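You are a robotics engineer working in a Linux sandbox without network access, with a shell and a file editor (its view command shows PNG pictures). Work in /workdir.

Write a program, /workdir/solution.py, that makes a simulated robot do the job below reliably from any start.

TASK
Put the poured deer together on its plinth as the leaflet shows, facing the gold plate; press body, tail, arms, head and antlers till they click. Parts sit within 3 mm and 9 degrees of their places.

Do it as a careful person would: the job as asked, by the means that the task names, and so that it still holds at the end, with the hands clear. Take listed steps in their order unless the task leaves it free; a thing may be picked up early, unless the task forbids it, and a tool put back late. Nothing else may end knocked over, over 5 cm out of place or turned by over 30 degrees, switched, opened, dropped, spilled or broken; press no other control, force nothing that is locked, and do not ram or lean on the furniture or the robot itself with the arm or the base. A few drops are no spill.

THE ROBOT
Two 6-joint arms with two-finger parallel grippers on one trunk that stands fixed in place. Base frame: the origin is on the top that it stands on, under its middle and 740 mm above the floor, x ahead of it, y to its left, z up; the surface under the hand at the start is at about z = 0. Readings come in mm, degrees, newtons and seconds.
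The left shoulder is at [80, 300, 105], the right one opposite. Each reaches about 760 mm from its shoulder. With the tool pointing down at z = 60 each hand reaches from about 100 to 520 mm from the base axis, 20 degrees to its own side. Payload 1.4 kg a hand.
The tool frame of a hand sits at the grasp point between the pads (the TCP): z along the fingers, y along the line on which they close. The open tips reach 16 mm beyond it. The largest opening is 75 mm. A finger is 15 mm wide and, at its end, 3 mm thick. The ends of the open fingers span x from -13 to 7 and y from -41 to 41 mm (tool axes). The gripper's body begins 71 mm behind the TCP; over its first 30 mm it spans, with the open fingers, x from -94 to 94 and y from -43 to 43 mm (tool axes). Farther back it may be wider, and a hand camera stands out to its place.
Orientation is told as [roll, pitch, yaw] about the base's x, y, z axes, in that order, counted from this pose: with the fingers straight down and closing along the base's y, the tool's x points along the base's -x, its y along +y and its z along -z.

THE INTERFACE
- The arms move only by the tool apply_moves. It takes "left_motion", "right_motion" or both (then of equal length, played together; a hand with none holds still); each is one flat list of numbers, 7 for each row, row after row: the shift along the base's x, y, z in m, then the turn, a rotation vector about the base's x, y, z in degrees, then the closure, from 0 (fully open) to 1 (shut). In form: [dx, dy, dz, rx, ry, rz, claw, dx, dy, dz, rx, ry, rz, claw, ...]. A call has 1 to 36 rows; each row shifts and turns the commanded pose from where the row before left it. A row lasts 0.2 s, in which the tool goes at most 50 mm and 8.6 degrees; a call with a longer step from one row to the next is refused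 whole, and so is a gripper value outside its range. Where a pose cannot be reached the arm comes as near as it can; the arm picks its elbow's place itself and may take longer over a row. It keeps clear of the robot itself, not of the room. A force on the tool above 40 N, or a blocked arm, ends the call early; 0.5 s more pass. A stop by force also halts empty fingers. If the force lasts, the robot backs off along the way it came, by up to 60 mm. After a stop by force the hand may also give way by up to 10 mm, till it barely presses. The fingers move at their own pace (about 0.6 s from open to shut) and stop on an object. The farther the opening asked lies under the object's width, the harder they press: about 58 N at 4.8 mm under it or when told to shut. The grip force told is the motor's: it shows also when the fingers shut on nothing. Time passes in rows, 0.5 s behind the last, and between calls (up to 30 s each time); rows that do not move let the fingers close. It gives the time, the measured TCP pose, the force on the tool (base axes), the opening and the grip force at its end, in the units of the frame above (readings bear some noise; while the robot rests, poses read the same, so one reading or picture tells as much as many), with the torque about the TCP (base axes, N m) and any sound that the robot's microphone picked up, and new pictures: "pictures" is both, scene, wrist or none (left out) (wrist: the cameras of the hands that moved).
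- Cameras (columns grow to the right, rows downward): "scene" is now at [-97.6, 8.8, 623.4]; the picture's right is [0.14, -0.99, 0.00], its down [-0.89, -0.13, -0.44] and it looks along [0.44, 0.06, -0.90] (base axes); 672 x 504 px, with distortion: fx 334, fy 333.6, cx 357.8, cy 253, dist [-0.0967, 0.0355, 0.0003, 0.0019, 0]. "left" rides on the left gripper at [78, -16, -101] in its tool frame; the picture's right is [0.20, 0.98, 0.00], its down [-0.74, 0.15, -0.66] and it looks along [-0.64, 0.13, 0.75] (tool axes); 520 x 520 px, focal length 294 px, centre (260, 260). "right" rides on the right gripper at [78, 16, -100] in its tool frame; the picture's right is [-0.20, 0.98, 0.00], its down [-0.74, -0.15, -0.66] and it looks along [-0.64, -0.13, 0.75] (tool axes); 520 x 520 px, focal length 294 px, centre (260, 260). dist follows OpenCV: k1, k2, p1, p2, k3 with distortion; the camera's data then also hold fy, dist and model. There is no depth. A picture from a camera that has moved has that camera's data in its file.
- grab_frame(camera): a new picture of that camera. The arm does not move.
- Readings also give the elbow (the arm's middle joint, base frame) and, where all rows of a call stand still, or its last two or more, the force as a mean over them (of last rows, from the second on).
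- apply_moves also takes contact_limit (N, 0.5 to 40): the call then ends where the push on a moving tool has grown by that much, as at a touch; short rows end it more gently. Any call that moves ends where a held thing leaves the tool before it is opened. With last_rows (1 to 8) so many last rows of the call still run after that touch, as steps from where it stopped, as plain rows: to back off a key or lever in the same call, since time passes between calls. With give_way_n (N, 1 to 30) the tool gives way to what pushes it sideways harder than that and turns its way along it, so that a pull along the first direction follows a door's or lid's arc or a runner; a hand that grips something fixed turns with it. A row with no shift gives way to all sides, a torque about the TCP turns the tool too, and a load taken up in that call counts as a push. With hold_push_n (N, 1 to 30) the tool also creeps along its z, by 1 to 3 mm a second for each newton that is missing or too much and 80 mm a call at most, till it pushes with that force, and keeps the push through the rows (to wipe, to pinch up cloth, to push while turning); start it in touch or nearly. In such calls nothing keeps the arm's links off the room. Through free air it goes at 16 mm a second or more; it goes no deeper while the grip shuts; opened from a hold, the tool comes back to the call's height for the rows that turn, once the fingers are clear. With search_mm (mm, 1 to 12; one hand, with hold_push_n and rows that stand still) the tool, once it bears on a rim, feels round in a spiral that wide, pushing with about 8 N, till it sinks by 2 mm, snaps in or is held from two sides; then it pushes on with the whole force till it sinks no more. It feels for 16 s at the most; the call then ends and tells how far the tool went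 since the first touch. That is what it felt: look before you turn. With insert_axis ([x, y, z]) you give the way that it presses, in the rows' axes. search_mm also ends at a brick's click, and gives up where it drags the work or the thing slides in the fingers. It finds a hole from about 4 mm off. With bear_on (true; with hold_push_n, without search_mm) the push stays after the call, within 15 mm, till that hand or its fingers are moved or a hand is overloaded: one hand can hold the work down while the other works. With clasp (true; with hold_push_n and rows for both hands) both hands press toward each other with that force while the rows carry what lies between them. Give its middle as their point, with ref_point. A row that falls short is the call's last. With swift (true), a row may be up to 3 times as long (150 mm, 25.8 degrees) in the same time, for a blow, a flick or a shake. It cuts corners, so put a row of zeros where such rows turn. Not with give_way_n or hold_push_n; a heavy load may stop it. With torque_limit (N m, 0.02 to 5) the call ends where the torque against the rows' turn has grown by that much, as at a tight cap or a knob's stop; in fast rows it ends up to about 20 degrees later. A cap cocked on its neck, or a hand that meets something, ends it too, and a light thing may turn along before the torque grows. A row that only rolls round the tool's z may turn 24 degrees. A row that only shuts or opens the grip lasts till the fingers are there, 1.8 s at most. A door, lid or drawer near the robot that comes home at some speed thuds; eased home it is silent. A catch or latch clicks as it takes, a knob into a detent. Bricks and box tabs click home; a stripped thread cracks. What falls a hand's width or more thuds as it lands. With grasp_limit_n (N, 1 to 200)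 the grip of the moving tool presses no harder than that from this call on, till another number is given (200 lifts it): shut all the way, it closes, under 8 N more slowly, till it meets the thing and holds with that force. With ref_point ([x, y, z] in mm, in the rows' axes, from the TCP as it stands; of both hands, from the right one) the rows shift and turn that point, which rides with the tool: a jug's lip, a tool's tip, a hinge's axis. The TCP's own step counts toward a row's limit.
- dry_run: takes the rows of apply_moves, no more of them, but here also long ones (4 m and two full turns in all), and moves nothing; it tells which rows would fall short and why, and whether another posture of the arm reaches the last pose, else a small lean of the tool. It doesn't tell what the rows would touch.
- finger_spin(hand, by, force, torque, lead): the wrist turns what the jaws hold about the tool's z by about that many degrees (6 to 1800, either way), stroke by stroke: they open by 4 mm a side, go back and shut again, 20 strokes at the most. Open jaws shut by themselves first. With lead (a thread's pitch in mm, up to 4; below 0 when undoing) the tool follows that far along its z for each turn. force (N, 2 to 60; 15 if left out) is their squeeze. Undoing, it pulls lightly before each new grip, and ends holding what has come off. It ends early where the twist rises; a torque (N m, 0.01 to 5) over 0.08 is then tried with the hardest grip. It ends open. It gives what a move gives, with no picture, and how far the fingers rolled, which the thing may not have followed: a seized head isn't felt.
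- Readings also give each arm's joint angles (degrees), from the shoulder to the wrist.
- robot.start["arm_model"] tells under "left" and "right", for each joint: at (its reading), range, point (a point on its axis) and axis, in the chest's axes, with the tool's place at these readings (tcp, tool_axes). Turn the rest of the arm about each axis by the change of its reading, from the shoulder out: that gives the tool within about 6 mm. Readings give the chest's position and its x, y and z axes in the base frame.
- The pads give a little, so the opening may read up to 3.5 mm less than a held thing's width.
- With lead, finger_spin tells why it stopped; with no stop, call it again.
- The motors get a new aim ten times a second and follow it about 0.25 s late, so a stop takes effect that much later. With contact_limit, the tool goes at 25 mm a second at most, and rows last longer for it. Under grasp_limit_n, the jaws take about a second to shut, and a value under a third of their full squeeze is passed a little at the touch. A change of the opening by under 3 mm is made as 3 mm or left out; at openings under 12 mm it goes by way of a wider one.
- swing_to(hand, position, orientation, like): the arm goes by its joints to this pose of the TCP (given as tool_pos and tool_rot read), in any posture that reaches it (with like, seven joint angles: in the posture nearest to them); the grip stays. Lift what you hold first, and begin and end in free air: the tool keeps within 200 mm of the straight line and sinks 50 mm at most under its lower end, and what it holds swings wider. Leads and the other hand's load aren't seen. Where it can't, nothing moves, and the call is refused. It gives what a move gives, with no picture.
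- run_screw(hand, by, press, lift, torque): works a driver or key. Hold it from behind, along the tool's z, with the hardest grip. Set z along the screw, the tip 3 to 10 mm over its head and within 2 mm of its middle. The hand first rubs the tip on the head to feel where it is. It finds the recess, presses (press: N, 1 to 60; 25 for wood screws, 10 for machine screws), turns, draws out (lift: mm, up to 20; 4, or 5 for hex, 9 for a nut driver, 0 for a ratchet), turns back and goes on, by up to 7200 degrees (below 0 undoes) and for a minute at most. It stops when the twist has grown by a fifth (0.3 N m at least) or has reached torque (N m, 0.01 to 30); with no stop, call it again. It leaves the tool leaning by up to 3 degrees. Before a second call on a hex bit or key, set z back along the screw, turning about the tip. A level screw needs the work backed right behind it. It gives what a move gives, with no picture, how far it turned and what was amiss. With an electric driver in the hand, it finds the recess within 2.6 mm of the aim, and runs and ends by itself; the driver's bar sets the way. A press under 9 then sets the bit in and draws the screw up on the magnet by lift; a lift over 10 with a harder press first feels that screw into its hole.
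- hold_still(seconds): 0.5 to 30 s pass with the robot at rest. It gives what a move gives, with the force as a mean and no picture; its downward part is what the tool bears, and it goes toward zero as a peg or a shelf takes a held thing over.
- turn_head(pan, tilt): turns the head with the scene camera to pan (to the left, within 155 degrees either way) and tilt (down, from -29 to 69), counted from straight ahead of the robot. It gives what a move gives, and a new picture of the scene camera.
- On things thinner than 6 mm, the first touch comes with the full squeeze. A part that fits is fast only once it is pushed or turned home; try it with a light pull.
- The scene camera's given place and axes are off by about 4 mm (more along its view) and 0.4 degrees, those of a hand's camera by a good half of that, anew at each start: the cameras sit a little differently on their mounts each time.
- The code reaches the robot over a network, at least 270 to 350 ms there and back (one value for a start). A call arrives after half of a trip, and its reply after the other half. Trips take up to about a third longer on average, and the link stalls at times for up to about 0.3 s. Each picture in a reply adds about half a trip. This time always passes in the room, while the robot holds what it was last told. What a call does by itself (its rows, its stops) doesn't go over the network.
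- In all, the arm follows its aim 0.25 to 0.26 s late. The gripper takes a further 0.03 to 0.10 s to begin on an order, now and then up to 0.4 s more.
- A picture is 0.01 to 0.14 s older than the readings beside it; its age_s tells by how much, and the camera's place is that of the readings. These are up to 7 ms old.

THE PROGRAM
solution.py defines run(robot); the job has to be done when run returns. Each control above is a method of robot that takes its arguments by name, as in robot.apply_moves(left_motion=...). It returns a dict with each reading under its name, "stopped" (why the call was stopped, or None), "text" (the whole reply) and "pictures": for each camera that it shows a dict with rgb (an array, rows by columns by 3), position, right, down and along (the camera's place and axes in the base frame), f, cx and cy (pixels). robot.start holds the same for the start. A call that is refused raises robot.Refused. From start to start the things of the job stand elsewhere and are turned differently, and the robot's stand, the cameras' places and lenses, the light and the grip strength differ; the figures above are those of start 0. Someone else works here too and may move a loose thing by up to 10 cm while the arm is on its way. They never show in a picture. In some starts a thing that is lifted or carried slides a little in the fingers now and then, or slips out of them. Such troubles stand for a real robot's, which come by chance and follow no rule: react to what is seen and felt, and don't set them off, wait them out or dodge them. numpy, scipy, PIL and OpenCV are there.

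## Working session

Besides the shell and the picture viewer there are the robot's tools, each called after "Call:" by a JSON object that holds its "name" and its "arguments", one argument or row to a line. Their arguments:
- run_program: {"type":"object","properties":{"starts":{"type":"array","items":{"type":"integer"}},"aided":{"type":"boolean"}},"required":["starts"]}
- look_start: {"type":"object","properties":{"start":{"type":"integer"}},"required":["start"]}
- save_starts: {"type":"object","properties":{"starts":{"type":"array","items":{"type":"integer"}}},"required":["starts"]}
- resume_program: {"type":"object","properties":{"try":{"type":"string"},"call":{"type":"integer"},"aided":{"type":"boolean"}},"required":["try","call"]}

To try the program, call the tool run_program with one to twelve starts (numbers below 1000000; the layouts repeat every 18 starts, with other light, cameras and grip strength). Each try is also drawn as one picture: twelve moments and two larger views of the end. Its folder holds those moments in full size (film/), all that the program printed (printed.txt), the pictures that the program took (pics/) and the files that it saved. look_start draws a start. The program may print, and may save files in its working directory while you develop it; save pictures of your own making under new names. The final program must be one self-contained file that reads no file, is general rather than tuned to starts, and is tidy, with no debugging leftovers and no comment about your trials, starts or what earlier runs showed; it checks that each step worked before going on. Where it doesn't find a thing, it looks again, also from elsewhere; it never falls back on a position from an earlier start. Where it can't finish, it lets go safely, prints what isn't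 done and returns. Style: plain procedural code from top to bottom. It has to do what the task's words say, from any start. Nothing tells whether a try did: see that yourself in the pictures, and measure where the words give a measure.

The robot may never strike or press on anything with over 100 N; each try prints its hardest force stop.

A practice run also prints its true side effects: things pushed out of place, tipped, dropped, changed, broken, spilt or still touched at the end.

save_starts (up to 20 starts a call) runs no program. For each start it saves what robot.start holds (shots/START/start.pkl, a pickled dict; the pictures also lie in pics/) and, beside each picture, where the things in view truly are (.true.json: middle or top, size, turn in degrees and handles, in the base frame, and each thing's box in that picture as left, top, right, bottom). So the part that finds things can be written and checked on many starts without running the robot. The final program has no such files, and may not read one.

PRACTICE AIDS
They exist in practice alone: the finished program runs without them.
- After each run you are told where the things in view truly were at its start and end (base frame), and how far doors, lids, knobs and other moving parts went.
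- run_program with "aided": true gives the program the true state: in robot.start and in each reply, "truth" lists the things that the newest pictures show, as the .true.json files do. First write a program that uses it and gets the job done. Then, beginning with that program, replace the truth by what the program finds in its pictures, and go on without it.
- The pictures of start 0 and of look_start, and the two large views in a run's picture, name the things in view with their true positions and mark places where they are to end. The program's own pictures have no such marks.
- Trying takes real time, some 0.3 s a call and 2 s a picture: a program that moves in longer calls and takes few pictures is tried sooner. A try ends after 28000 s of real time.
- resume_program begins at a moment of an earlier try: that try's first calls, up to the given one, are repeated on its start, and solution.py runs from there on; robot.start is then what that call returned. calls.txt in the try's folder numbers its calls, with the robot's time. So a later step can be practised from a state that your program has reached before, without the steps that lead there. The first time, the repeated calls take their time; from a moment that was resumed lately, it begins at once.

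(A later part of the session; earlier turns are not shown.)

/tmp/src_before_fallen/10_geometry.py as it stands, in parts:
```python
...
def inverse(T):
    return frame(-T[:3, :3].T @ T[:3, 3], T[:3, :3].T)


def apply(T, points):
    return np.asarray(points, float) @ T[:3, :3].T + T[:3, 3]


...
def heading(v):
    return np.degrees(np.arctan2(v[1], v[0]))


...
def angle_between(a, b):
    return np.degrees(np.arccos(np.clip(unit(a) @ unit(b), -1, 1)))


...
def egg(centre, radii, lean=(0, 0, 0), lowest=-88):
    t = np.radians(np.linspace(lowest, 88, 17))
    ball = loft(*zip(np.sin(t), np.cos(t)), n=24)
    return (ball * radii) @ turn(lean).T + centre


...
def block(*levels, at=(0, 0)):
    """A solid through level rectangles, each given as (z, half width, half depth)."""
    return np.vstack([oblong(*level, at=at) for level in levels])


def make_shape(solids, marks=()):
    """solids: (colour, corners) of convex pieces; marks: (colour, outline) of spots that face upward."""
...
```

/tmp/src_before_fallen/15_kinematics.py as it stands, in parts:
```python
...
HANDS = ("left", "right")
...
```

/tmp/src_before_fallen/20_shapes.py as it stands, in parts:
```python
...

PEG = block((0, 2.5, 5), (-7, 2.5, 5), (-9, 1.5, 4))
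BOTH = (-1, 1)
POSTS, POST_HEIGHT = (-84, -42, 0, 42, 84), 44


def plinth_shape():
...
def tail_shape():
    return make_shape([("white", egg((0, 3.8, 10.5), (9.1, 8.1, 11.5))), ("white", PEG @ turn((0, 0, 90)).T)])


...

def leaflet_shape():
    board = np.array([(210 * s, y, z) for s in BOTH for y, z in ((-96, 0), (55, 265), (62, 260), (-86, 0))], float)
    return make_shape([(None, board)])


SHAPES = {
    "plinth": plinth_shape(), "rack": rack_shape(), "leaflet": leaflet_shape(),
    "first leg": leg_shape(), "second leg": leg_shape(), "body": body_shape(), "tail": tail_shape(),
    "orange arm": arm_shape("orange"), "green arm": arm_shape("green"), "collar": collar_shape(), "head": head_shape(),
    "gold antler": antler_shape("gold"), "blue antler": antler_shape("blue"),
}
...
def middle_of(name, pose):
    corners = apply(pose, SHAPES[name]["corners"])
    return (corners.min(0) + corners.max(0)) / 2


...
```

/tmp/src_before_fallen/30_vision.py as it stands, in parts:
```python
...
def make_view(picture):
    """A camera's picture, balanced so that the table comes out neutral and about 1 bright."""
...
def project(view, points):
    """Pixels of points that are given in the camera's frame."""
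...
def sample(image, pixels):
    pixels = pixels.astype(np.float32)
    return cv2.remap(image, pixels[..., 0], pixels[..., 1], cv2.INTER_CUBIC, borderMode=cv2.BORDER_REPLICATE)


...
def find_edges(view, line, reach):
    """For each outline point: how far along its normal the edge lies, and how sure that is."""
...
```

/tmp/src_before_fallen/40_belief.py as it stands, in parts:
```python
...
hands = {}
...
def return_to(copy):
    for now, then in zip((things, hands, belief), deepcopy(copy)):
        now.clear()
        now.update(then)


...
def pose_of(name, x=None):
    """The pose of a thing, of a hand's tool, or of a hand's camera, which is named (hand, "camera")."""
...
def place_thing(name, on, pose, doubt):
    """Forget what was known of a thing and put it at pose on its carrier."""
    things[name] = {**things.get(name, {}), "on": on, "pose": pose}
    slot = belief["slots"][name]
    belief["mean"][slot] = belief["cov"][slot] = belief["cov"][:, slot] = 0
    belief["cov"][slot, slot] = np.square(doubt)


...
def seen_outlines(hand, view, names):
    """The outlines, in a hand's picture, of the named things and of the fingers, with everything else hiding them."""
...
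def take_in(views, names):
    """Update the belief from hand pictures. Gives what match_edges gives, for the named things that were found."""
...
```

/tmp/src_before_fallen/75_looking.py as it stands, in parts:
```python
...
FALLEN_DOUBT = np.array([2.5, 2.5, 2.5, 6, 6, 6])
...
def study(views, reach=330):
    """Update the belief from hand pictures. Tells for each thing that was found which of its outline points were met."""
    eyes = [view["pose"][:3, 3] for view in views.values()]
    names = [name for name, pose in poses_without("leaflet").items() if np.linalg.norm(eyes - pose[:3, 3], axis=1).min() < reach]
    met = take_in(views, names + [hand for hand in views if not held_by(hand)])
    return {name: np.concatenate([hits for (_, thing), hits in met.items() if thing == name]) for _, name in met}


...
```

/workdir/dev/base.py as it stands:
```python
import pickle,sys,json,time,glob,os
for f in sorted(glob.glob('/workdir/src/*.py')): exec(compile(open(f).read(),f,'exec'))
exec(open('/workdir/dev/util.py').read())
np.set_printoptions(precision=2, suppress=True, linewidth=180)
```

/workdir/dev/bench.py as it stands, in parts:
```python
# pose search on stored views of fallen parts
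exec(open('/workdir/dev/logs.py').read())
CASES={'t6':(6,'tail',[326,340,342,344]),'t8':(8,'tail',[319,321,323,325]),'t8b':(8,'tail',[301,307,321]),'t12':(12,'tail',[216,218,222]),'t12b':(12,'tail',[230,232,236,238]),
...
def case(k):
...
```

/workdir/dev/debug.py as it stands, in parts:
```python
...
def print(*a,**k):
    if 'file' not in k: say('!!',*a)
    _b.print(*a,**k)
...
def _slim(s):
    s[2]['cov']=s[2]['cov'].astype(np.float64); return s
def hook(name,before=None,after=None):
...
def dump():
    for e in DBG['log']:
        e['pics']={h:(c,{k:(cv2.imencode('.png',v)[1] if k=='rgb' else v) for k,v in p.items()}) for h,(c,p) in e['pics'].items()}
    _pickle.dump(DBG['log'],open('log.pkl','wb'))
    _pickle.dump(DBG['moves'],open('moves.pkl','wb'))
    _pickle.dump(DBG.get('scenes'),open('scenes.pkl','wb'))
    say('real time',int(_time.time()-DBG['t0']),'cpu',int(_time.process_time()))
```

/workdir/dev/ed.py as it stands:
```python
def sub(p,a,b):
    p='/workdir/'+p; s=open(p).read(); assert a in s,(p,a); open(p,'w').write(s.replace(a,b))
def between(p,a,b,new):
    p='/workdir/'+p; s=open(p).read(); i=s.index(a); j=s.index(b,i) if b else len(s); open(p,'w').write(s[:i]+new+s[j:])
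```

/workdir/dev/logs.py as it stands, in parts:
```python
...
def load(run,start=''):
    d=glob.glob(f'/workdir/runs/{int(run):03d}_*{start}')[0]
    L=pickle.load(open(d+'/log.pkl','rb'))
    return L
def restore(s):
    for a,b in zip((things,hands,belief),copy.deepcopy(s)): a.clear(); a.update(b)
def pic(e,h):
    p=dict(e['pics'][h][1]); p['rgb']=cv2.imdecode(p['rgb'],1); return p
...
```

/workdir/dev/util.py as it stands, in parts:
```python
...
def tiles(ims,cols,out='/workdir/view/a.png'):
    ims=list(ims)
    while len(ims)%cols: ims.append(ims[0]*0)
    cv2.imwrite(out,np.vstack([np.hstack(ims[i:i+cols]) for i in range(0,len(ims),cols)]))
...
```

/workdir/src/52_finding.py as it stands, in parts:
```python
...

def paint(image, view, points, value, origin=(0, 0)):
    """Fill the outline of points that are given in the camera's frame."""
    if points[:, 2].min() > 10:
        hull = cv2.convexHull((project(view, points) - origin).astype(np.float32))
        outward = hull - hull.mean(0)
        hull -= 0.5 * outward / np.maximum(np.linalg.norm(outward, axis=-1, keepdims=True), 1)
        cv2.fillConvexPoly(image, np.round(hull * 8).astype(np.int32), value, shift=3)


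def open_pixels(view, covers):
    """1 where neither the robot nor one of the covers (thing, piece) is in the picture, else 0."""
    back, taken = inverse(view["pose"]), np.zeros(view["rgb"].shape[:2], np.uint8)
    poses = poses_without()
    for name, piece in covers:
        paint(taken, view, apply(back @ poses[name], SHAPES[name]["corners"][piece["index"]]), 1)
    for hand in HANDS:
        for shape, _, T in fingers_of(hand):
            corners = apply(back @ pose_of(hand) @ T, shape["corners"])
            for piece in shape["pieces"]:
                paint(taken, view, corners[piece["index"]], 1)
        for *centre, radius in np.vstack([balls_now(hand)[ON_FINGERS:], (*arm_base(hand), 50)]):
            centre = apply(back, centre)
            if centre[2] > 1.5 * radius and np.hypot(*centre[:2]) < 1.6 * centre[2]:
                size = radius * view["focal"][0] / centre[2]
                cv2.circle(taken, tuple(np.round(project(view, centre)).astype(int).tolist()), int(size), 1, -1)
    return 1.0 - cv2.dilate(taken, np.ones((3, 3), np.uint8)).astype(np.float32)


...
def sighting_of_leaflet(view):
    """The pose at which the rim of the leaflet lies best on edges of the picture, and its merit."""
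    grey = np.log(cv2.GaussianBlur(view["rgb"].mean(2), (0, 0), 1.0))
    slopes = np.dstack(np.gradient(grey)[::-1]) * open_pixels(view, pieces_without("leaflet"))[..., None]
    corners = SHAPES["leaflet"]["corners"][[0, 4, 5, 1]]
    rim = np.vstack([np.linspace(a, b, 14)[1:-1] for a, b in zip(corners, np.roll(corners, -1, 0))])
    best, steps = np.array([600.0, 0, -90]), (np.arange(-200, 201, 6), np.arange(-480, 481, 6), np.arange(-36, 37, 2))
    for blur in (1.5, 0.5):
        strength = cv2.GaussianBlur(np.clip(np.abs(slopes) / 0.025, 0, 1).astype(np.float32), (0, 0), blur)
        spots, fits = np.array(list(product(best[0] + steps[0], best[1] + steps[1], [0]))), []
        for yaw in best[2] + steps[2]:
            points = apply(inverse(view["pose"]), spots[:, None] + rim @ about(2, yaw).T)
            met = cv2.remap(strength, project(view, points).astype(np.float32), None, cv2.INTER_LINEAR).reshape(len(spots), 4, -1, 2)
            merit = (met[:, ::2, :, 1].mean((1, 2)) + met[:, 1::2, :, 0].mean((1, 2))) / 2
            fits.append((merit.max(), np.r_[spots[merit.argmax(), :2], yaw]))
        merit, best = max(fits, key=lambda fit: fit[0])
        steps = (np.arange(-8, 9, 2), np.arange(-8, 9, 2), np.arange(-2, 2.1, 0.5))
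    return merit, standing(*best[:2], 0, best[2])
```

View /workdir/view/a.png

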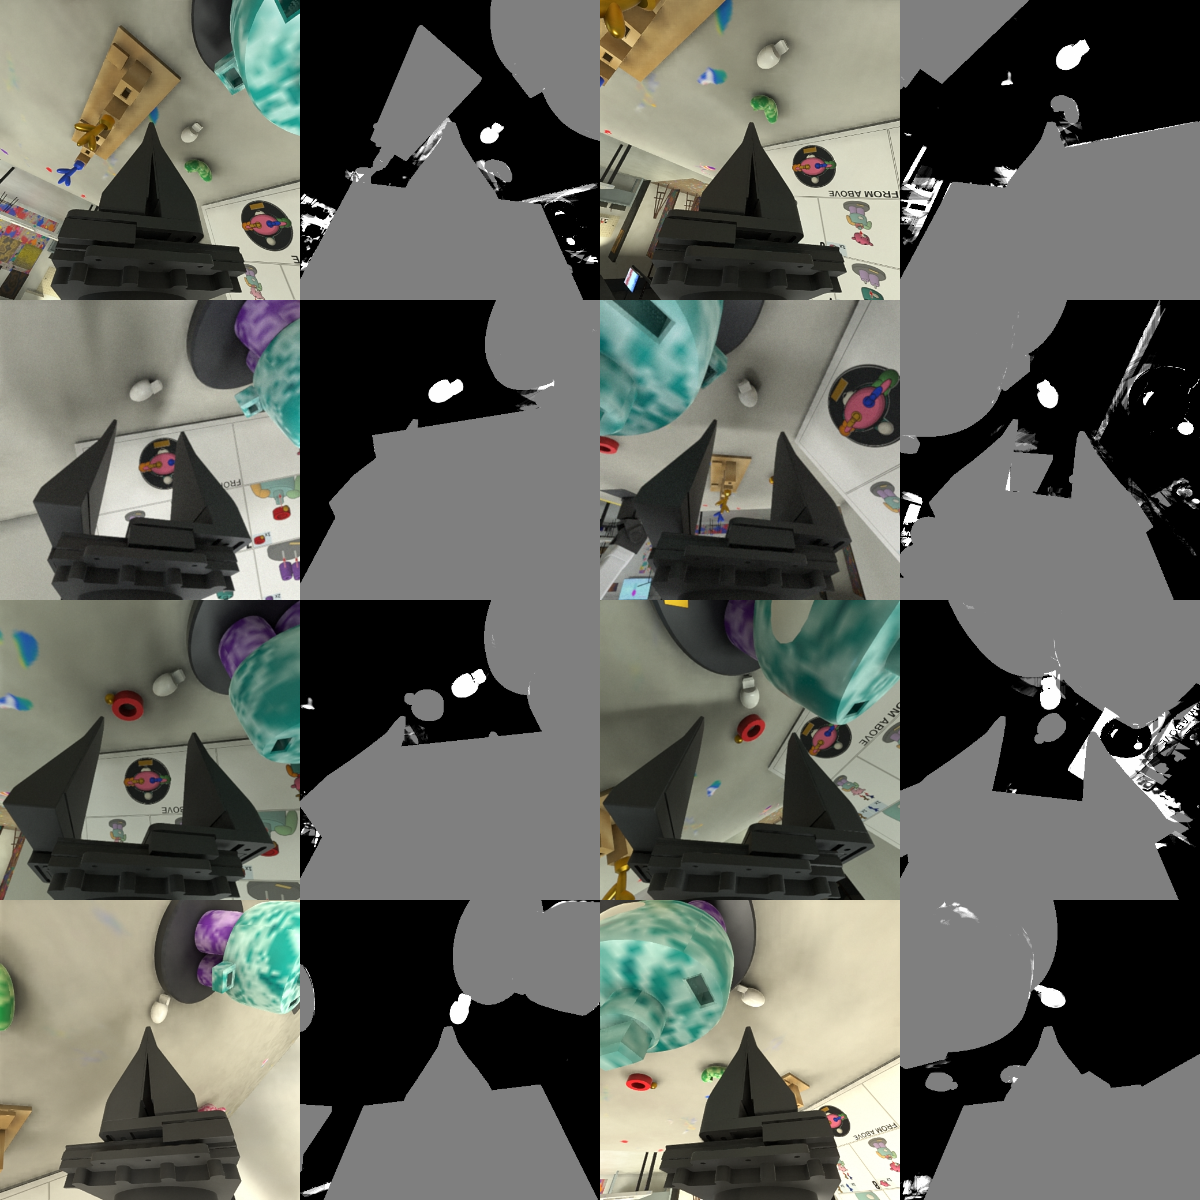

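```bash
cd /workdir && export OMP_NUM_THREADS=1 OPENBLAS_NUM_THREADS=1 && python - <<'E'
exec(open('/workdir/dev/ed.py').read())
p='src/52_finding.py'
between(p,'def paint(','def open_pixels(','''def paint(image, view, points, value, origin=(0, 0)):
    """Fill the outline of those of the points, given in the camera's frame, that lie before it."""
    points = points[points[:, 2] > 10]
    if len(points) > 2:
        hull = cv2.convexHull((project(view, points) - origin).astype(np.float32))
        outward = hull - hull.mean(0)
        hull -= 0.5 * outward / np.maximum(np.linalg.norm(outward, axis=-1, keepdims=True), 1)
        cv2.fillConvexPoly(image, np.round(hull * 8).astype(np.int32), value, shift=3)


''')
between('src/20_shapes.py','def leaflet_shape(','SHAPES = {','''def leaflet_shape():
    rims = [np.linspace(LEAFLET_RIM, np.roll(LEAFLET_RIM, -1, 0), 12).reshape(-1, 3) + behind for behind in (0, (0, 9, 0))]
    return make_shape([(None, np.vstack(rims))])


''')
sub('src/20_shapes.py','POSTS, POST_HEIGHT = (-84, -42, 0, 42, 84), 44\n','POSTS, POST_HEIGHT = (-84, -42, 0, 42, 84), 44\nLEAFLET_RIM = np.array([(-210, -96, 0), (210, -96, 0), (210, 55, 265), (-210, 55, 265)], float)\n')
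sub(p,'''    corners = SHAPES["leaflet"]["corners"][[0, 4, 5, 1]]
    rim = np.vstack([np.linspace(a, b, 14)[1:-1] for a, b in zip(corners, np.roll(corners, -1, 0))])
''','''    rim = np.vstack([np.linspace(a, b, 14)[1:-1] for a, b in zip(LEAFLET_RIM, np.roll(LEAFLET_RIM, -1, 0))])
''')
sub('src/20_shapes.py','''egg((0, 3.8, 10.5), (9.1, 8.1, 11.5))''','''egg((0, 3.8, 9.4), (9.1, 8.1, 12.6), lowest=-48.2)''')
E
(python dev/bench.py t6 t8 t8b t12 t12b 13 t16 > /tmp/o1 2>&1 &  python dev/bench.py b13 h13 c6 b16 a16 > /tmp/o2 2>&1; wait); cat /tmp/o1 /tmp/o2
```

```text
t6 17526 [320. -26.   8.] [1. 1. 1. 1.] [330.0, -22.0, 8.0] 90 0.1s
    1517 [0.95 0.94 0.9  0.98] up [-0.26  0.96  0.01] tilt 89 low -0.9
    1476 [0.94 0.94 0.92 0.98] up [-0.35  0.94  0.01] tilt 89 low -0.8
    1428 [0.86 0.75 0.97 0.63] up [-0.85 -0.47  0.23] tilt 76 low -2.9
    1371 [0.94 0.92 0.94 0.94] up [-0.08  1.   -0.01] tilt 90 low -0.7
   40s
t8 14208 [413.  30.   8.] [1. 1. 1. 1.] [407.0, 34.0, 8.0] 92 0.1s
    1559 [0.92 0.89 0.8  0.96] up [ 0.33  0.94 -0.1 ] tilt 95 low -0.7
    1478 [1.   0.75 0.67 0.96] up [-0.37 -0.91  0.16] tilt 80 low -1.7
    1361 [0.86 0.74 0.7  0.96] up [-0.96 -0.27 -0.02] tilt 91 low -2.1
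    1310 [0.94 0.54 0.35 0.87] up [-0.57 -0.54  0.63] tilt 51 low -6.9
   37s
t8b 14306 [413.  30.   4.] [1. 1. 1.] [407.0, 34.0, 8.0] 92 0.1s
    1155 [0.91 0.97 0.76] up [-0.46 -0.87  0.16] tilt 80 low -2.2
    1134 [0.93 0.87 0.84] up [ 0.14  0.98 -0.13] tilt 97 low -0.3
    1109 [0.93 0.93 0.87] up [ 0.47  0.88 -0.12] tilt 97 low -0.5
    1112 [0.93 0.97 0.71] up [-0.24 -0.95  0.19] tilt 79 low -2.2
   26s
t12 16980 [219. -31.  12.] [1.   0.99 0.87] [225.0, -27.0, 8.0] 84 0.1s
    1093 [0.98 0.98 0.98] up [0.92 0.39 0.08] tilt 85 low -0.4
    1021 [0.96 0.7  0.88] up [-0.09 -0.97  0.22] tilt 77 low -0.2
    1010 [0.8  0.75 0.83] up [ 0.43  0.9  -0.05] tilt 92 low 0.7
    983 [0.91 0.64 0.92] up [ 0.41 -0.89  0.18] tilt 79 low -0.2
   29s
t12b 16972 [227. -27.   4.] [1.   1.   1.   0.78] [225.0, -27.0, 8.0] 84 0.1s
    1460 [0.98 0.96 1.   1.  ] up [0.91 0.4  0.07] tilt 86 low -0.3
    1351 [0.82 0.5  0.86 0.88] up [ 0.69 -0.72  0.08] tilt 85 low 0.3
    1334 [0.98 0.7  0.63 0.69] up [ 0.18 -0.97  0.17] tilt 80 low -0.4
    1328 [0.8  0.77 0.7  0.69] up [ 0.53  0.84 -0.12] tilt 96 low 0.8
   37s
13 32330 [427.  92.   8.] [1. 1. 1.] [437.0, 96.0, 7.0] 81 0.1s
    1196 [0.98 0.85 0.97] up [ 0.32 -0.94  0.15] tilt 81 low -0.2
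    1117 [0.98 0.68 0.98] up [ 0.98 -0.18  0.01] tilt 89 low -0.6
    1069 [0.6  0.7  0.65] up [-0.59 -0.79  0.17] tilt 80 low -0.2
    1021 [0.9  0.63 0.84] up [ 0.98  0.05 -0.19] tilt 100 low -0.2
   20s
t16 25324 [418.  17.   4.] [1. 1. 1.] [416.0, 21.0, 8.0] 92 0.1s
    1201 [0.97 0.95 0.82] up [-0.56 -0.81  0.16] tilt 81 low -1.8
    1212 [0.91 0.9  0.9 ] up [ 0.31  0.94 -0.14] tilt 97 low -0.6
    1173 [0.85 0.9  0.8 ] up [-0.15 -0.97  0.17] tilt 80 low -1.3
    1162 [0.91 0.9  0.9 ] up [ 0.6   0.79 -0.11] tilt 96 low -0.9
   25s
b13 44329 [356.  -7.  28.] [1.   0.87 0.87] [362.0, -11.0, 20.0] 114 0.1s
    7587 [0.91 0.84 0.92] up [ 0.01 -0.91 -0.41] tilt 114 low -1.4
    6404 [0.35 0.48 0.35] up [-0.12 -0.98  0.17] tilt 80 low -14.7
    6130 [0.74 0.74 0.7 ] up [-0.01  0.92 -0.39] tilt 113 low -1.1
    6126 [0.35 0.35 0.35] up [ 0.3  -0.95 -0.1 ] tilt 95 low -7.1
   60s
h13 66144 [281. 162.  16.] [0.99 0.84 0.74] [295.0, 154.0, 26.0] 94 0.4s
    4914 [0.86 0.74 0.77] up [ 0.   -1.   -0.06] tilt 93 low -1.2
    4483 [0.66 0.5  0.35] up [ 0.01  0.95 -0.31] tilt 108 low -8.2
    3840 [0.64 0.35 0.35] up [ 0.13  0.23 -0.97] tilt 164 low -7.7
    3837 [0.51 0.35 0.35] up [-0.08 -0.58 -0.81] tilt 143 low -8.2
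   67s
c6 23527 [ 372. -214.    8.] [0.88 0.73 0.96] [386.0, -210.0, 14.0] 90 0.1s
    1626 [0.97 0.99 0.98] up [0.83 0.56 0.02] tilt 89 low 0.4
    1585 [0.97 0.99 0.98] up [-0.83  0.56 -0.02] tilt 91 low 0.5
    1506 [0.9  0.91 0.92] up [-0.06  1.    0.02] tilt 88 low -8.2
    1493 [0.97 0.91 0.91] up [-0.07  1.   -0.02] tilt 91 low -8.2
   26s
b16 29717 [329. 278.  20.] [0.97 1.   0.98] [331.0, 290.0, 29.0] 98 0.2s
    8165 [0.91 0.85 0.87] up [-0.    0.99 -0.13] tilt 97 low -1.2
    7885 [0.87 0.72 0.81] up [-0.01 -0.99 -0.14] tilt 97 low -10.0
    6949 [0.35 0.48 0.35] up [ 0.4  -0.06 -0.91] tilt 156 low -23.4
    6811 [0.35 0.5  0.35] up [-0.46  0.16 -0.87] tilt 150 low -21.8
   69s
a16 32505 [294. 165.  16.] [0.59 0.78 0.72] [300.0, 157.0, 15.0] 110 0.2s
    1863 [0.99 0.94 0.96] up [-0.93  0.01 -0.36] tilt 111 low -2.1
    1449 [0.74 0.6  0.62] up [-0.89  0.34 -0.3 ] tilt 107 low -1.4
    1419 [0.61 0.35 0.35] up [-0.53 -0.06 -0.85] tilt 147 low -6.6
    1348 [0.62 0.35 0.35] up [-0.56  0.18 -0.81] tilt 143 low -6.3
   27s
```

View /workdir/view/bench_t6.png

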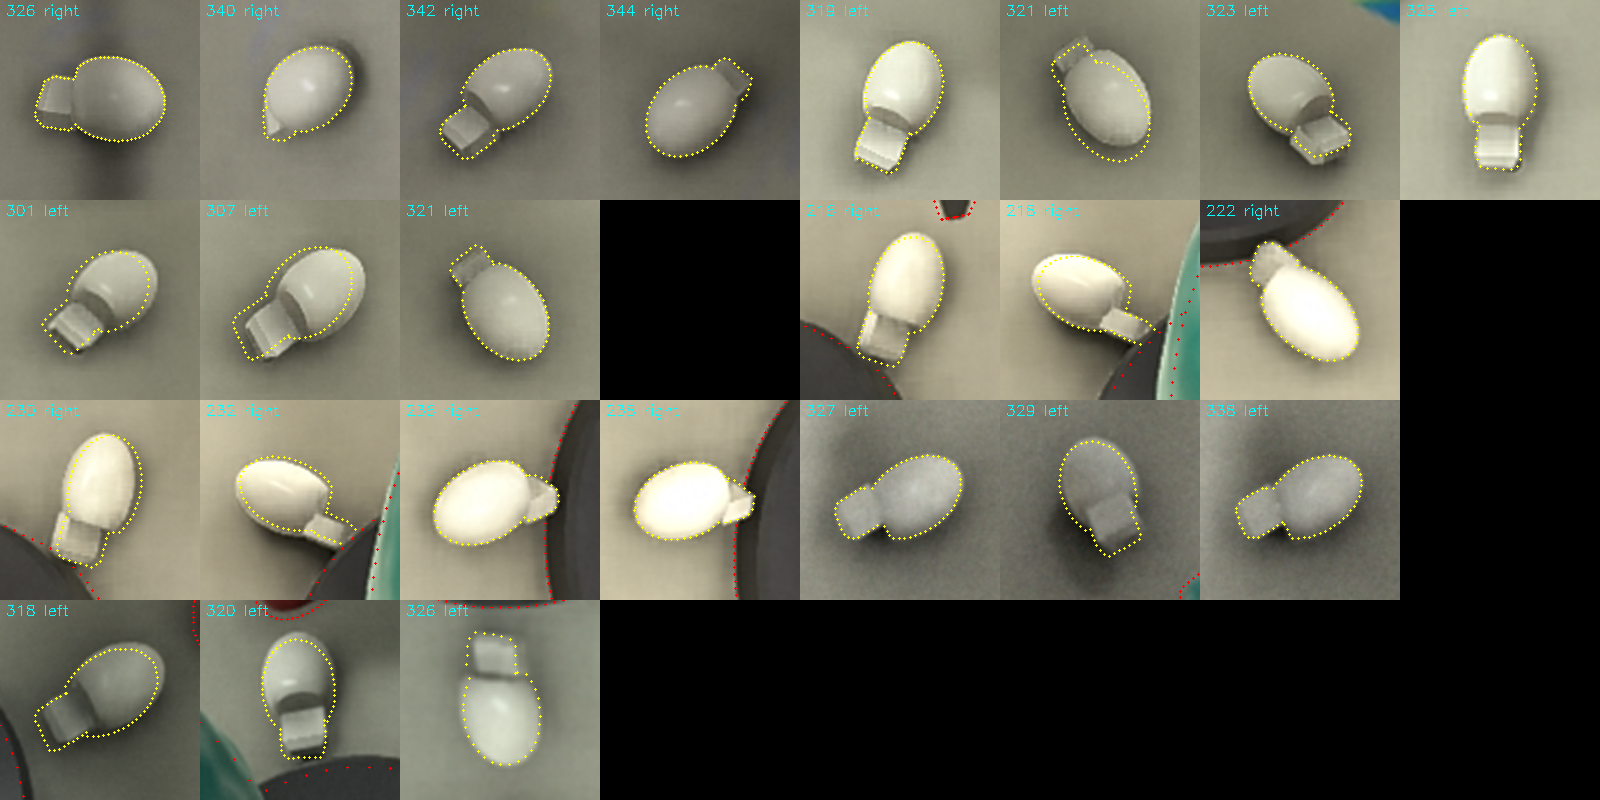

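```bash
cd /workdir && export OMP_NUM_THREADS=1 OPENBLAS_NUM_THREADS=1 && cat > /tmp/a.py <<'E'
exec(open('/workdir/dev/bench.py').read().split("if __name__")[0])
poses=pickle.load(open('/tmp/bench_t6.pkl','rb'))
C=[]
for k in ('t6','t8','t12','t12b','13'):
    name,es,views,before,t=case(k); C.append((views,before,poses[k]))
def shape(p):
    a,b,c,yc,zc,px,py,L,t,lean=p
    e=egg((0,0,0),(a,b,c),(lean,0,0),lowest=-np.degrees(np.arcsin(zc/c)))+(0,yc,zc)
    return make_shape([('white',e),('white',block((0,px,py),(-L+2,px,py),(-L,px-t,py-t)))])
def score(p):
    SHAPES['tail']=shape(p); tot=[]
    for views,before,pose in C:
        return_to(before); place_thing('tail',None,pose,FALLEN_DOUBT/2)
        for v in views:
            for h in HANDS: hands[h].update(v['arms'][h])
            take_in({v['hand']:v},['tail'])
            l=seen_outlines(v['hand'],v,['tail']).get('tail')
            if l is None: continue
            o,s=find_edges(v,l,3); tot.append(np.mean(s*np.exp(-(o/0.7)**2)))
    return np.mean(tot)
p=np.array([9.1,8.1,12.6,3.8,9.4,5,2.5,9,1,0.]); step=np.array([.3,.3,.5,.4,.5,.3,.4,.4,.5,4]); best=score(p); print(best)
for r in range(3):
    for i in range(len(p)):
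        for s in (1,-1):
            ok=False
            while True:
                q=p.copy(); q[i]+=s*step[i]; sc=score(q)
                if sc>best+0.001: best,p,ok=sc,q,True
                else: break
            if ok: break
    print(best,p,flush=True); step*=0.7
E
time python /tmp/a.py
```

```text
0.7848245613316406
0.7877377881553085 [ 9.1  8.1 12.6  3.8  8.9  5.   2.5  9.   1.   0. ]
0.8173476669896457 [ 9.1   8.1  12.95  3.8   8.9   5.    2.5   9.    1.35  0.  ]
0.8173476669896457 [ 9.1   8.1  12.95  3.8   8.9   5.    2.5   9.    1.35  0.  ]
real	6m38.834s
user	6m33.667s
sys	0m0.757s
```

```bash
cd /workdir && export OMP_NUM_THREADS=1 OPENBLAS_NUM_THREADS=1 && python - <<'E'
exec(open('/workdir/dev/ed.py').read())
sub('src/20_shapes.py','egg((0, 3.8, 9.4), (9.1, 8.1, 12.6), lowest=-48.2)','egg((0, 3.8, 9), (9.1, 8.1, 13), lowest=-43.8)')
sub('src/20_shapes.py','(-9, 1.5, 4))','(-9, 1.2, 3.7))')
E
cat > /tmp/a.py <<'E'
exec(open('/workdir/dev/logs.py').read())
data=[]
for d in sorted(glob.glob('runs/02[268]_*')):
    r,s=d[5:].split('_'); 
    try: L=load(r,s)
    except Exception: continue
    last=None
    for e in L:
        t=[x for x in e['truth'] if 'collar' in x['name'] and x['centre'][2]<9]
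        if not t: continue
        restore(e['after'])
        if 'collar' not in things: continue
        k=0 if t[0]['tilt']<20 else 180 if t[0]['tilt']>160 else None
        if k is None or e['call']==last: continue
        if e.get('fallen'):
            nxt=[x for x in L if x['call']>e['call'] and 'collar' in x['met']]
            if not nxt: continue
            P=nxt[0]['after'][0]['collar']
            if P['on'] is not None: continue
            place_thing('collar',None,P['pose'],(2,2,1,1,1,5))
            study({h:make_view(pic(e,h)) for h in e['pics']})
        elif 'collar' not in e['met']: continue
        for h in e['pics']:
            T=inverse(pose_of((h,'camera')))@pose_of('collar'); c=T[:3,3]
            if np.linalg.norm(middle_of('collar',pose_of('collar'))-t[0]['centre'])>20: continue
            el=90-angle_between(-c,T[:3,2])
            if c[2]<50 or c[2]>190 or np.abs(c[:2]/c[2]).max()>0.7 or el<35: continue
            last=e['call']; data.append((k,r,s,e['call'],T,pic(e,h)))
    del L
pickle.dump(data,open('/tmp/collars.pkl','wb')); print(len(data),sum(d[0]>0 for d in data))
E
python /tmp/a.py
cat > /tmp/b.py <<'E'
exec(open('/workdir/dev/logs.py').read())
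data=pickle.load(open('/tmp/collars.pkl','rb'))
def polar(T,p):
    v=make_view(p); eye=inverse(T)[:3,3]; az=heading(eye)+180+np.arange(-180,180,4)
    r=np.arange(6,17.01,0.1); pts=np.stack([np.cos(np.radians(az))[None]*r[:,None],np.sin(np.radians(az))[None]*r[:,None],np.full((len(r),len(az)),12.)],-1)
    return sample(v['rgb'],project(v,apply(T,pts)))
ims=[]
for k in (0,180):
    dd=[d for d in data if d[0]==k]; dd=dd[::max(len(dd)//14,1)][:14]
    for _,r,s,c,T,p in dd:
        P=polar(T,p); im=np.clip(P/np.percentile(P[...,0],95)*230,0,255).astype(np.uint8)[:,:,::-1]
        im=cv2.resize(im,(180,222)); cv2.putText(im,f'{k} {s[5:]} {c} {int(T[2,3])} {int(90-angle_between(-T[:3,3],T[:3,2]))}',(2,215),0,0.45,(255,255,0),1)
        for rr in (9,10,11): cv2.line(im,(0,int((rr-6)*20)),(8,int((rr-6)*20)),(0,255,255))
        ims.append(im)
    while len(ims)%7: ims.append(ims[0]*0)
tiles(ims,7)
E
python /tmp/b.py
```

```text
132 17
```

View /workdir/view/a.png

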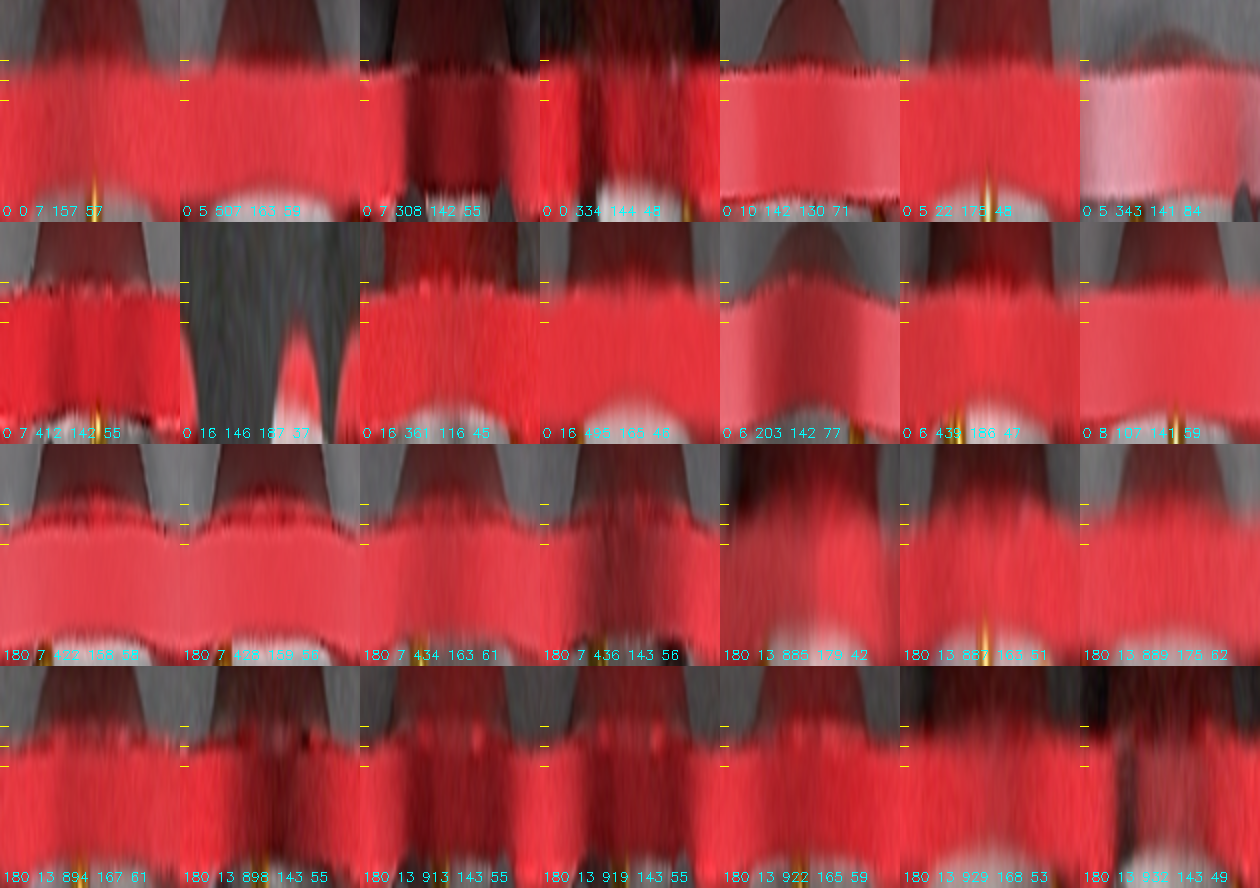

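```bash
cd /workdir && export OMP_NUM_THREADS=1 OPENBLAS_NUM_THREADS=1 && cat > /tmp/b.py <<'E'
exec(open('/workdir/dev/logs.py').read())
data=pickle.load(open('/tmp/collars.pkl','rb'))
def measure(T,p):
    v=make_view(p); eye=inverse(T)[:3,3]
    out=[]
    for side,radius in ((0,10),(180,15.8)):
        az=np.radians(heading(eye)+side+np.arange(-30,31,3)); r=radius+np.arange(-2.5,2.51,0.1)
        pts=np.stack([np.cos(az)[None]*r[:,None],np.sin(az)[None]*r[:,None],np.full((len(r),len(az)),12.)],-1)
        P=sample(v['rgb'],project(v,apply(T,pts))); red=P[...,0]-P[...,1:].mean(-1)
        prof=np.median(red,1) if side==0 else np.median(red,1)[::-1]
        lo,hi=prof[:8].mean(),prof[-8:].mean()
        share=np.clip((prof-lo)/(hi-lo),0,1).mean()
        out.append((radius+(0.5-share)*5.1*(1 if side==0 else -1),hi-lo))
    return out
R={0:[],180:[]}
for k,r,s,c,T,p in data:
    el=90-angle_between(-T[:3,3],T[:3,2]); (a,ca),(b,cb)=measure(T,p)
    if min(ca,cb)>0.25 and 38<el<66: R[k].append((round(a+b-15.8,2),int(el),int(T[2,3]),s[5:],c))
for k in R: R[k].sort(); print(k,len(R[k]),np.percentile([x[0] for x in R[k]],[0,5,25,50,75,95,100]))
print(R[0][-8:]); print(R[180])
E
python /tmp/b.py | sed 's/np.float64//g'
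```

```text
0 80 [8.74 9.09 9.35 9.46 9.58 9.78 9.95]
180 17 [ 9.36  9.42 10.07 10.2  10.27 10.36 10.42]
[(np.float32(9.71), 51, 154, '16', 350), (np.float32(9.73), 59, 160, '7', 314), (np.float32(9.75), 54, 142, '7', 311), (np.float32(9.78), 42, 170, '8', 111), (np.float32(9.79), 55, 142, '7', 412), (np.float32(9.83), 50, 171, '7', 11), (np.float32(9.92), 57, 157, '0', 7), (np.float32(9.95), 55, 166, '7', 5)]
[(np.float32(9.36), 49, 143, '13', 932), (np.float32(9.44), 53, 168, '13', 929), (np.float32(9.73), 62, 175, '13', 889), (np.float32(9.97), 47, 186, '16', 961), (np.float32(10.07), 52, 163, '16', 963), (np.float32(10.09), 59, 165, '13', 922), (np.float32(10.11), 55, 143, '13', 898), (np.float32(10.15), 49, 161, '16', 959), (np.float32(10.2), 55, 143, '13', 919), (np.float32(10.2), 61, 163, '7', 434), (np.float32(10.24), 58, 158, '7', 422), (np.float32(10.26), 56, 143, '7', 436), (np.float32(10.27), 42, 179, '13', 885), (np.float32(10.27), 61, 167, '13', 894), (np.float32(10.33), 55, 143, '13', 913), (np.float32(10.34), 51, 163, '13', 887), (np.float32(10.42), 56, 159, '7', 428)]
```

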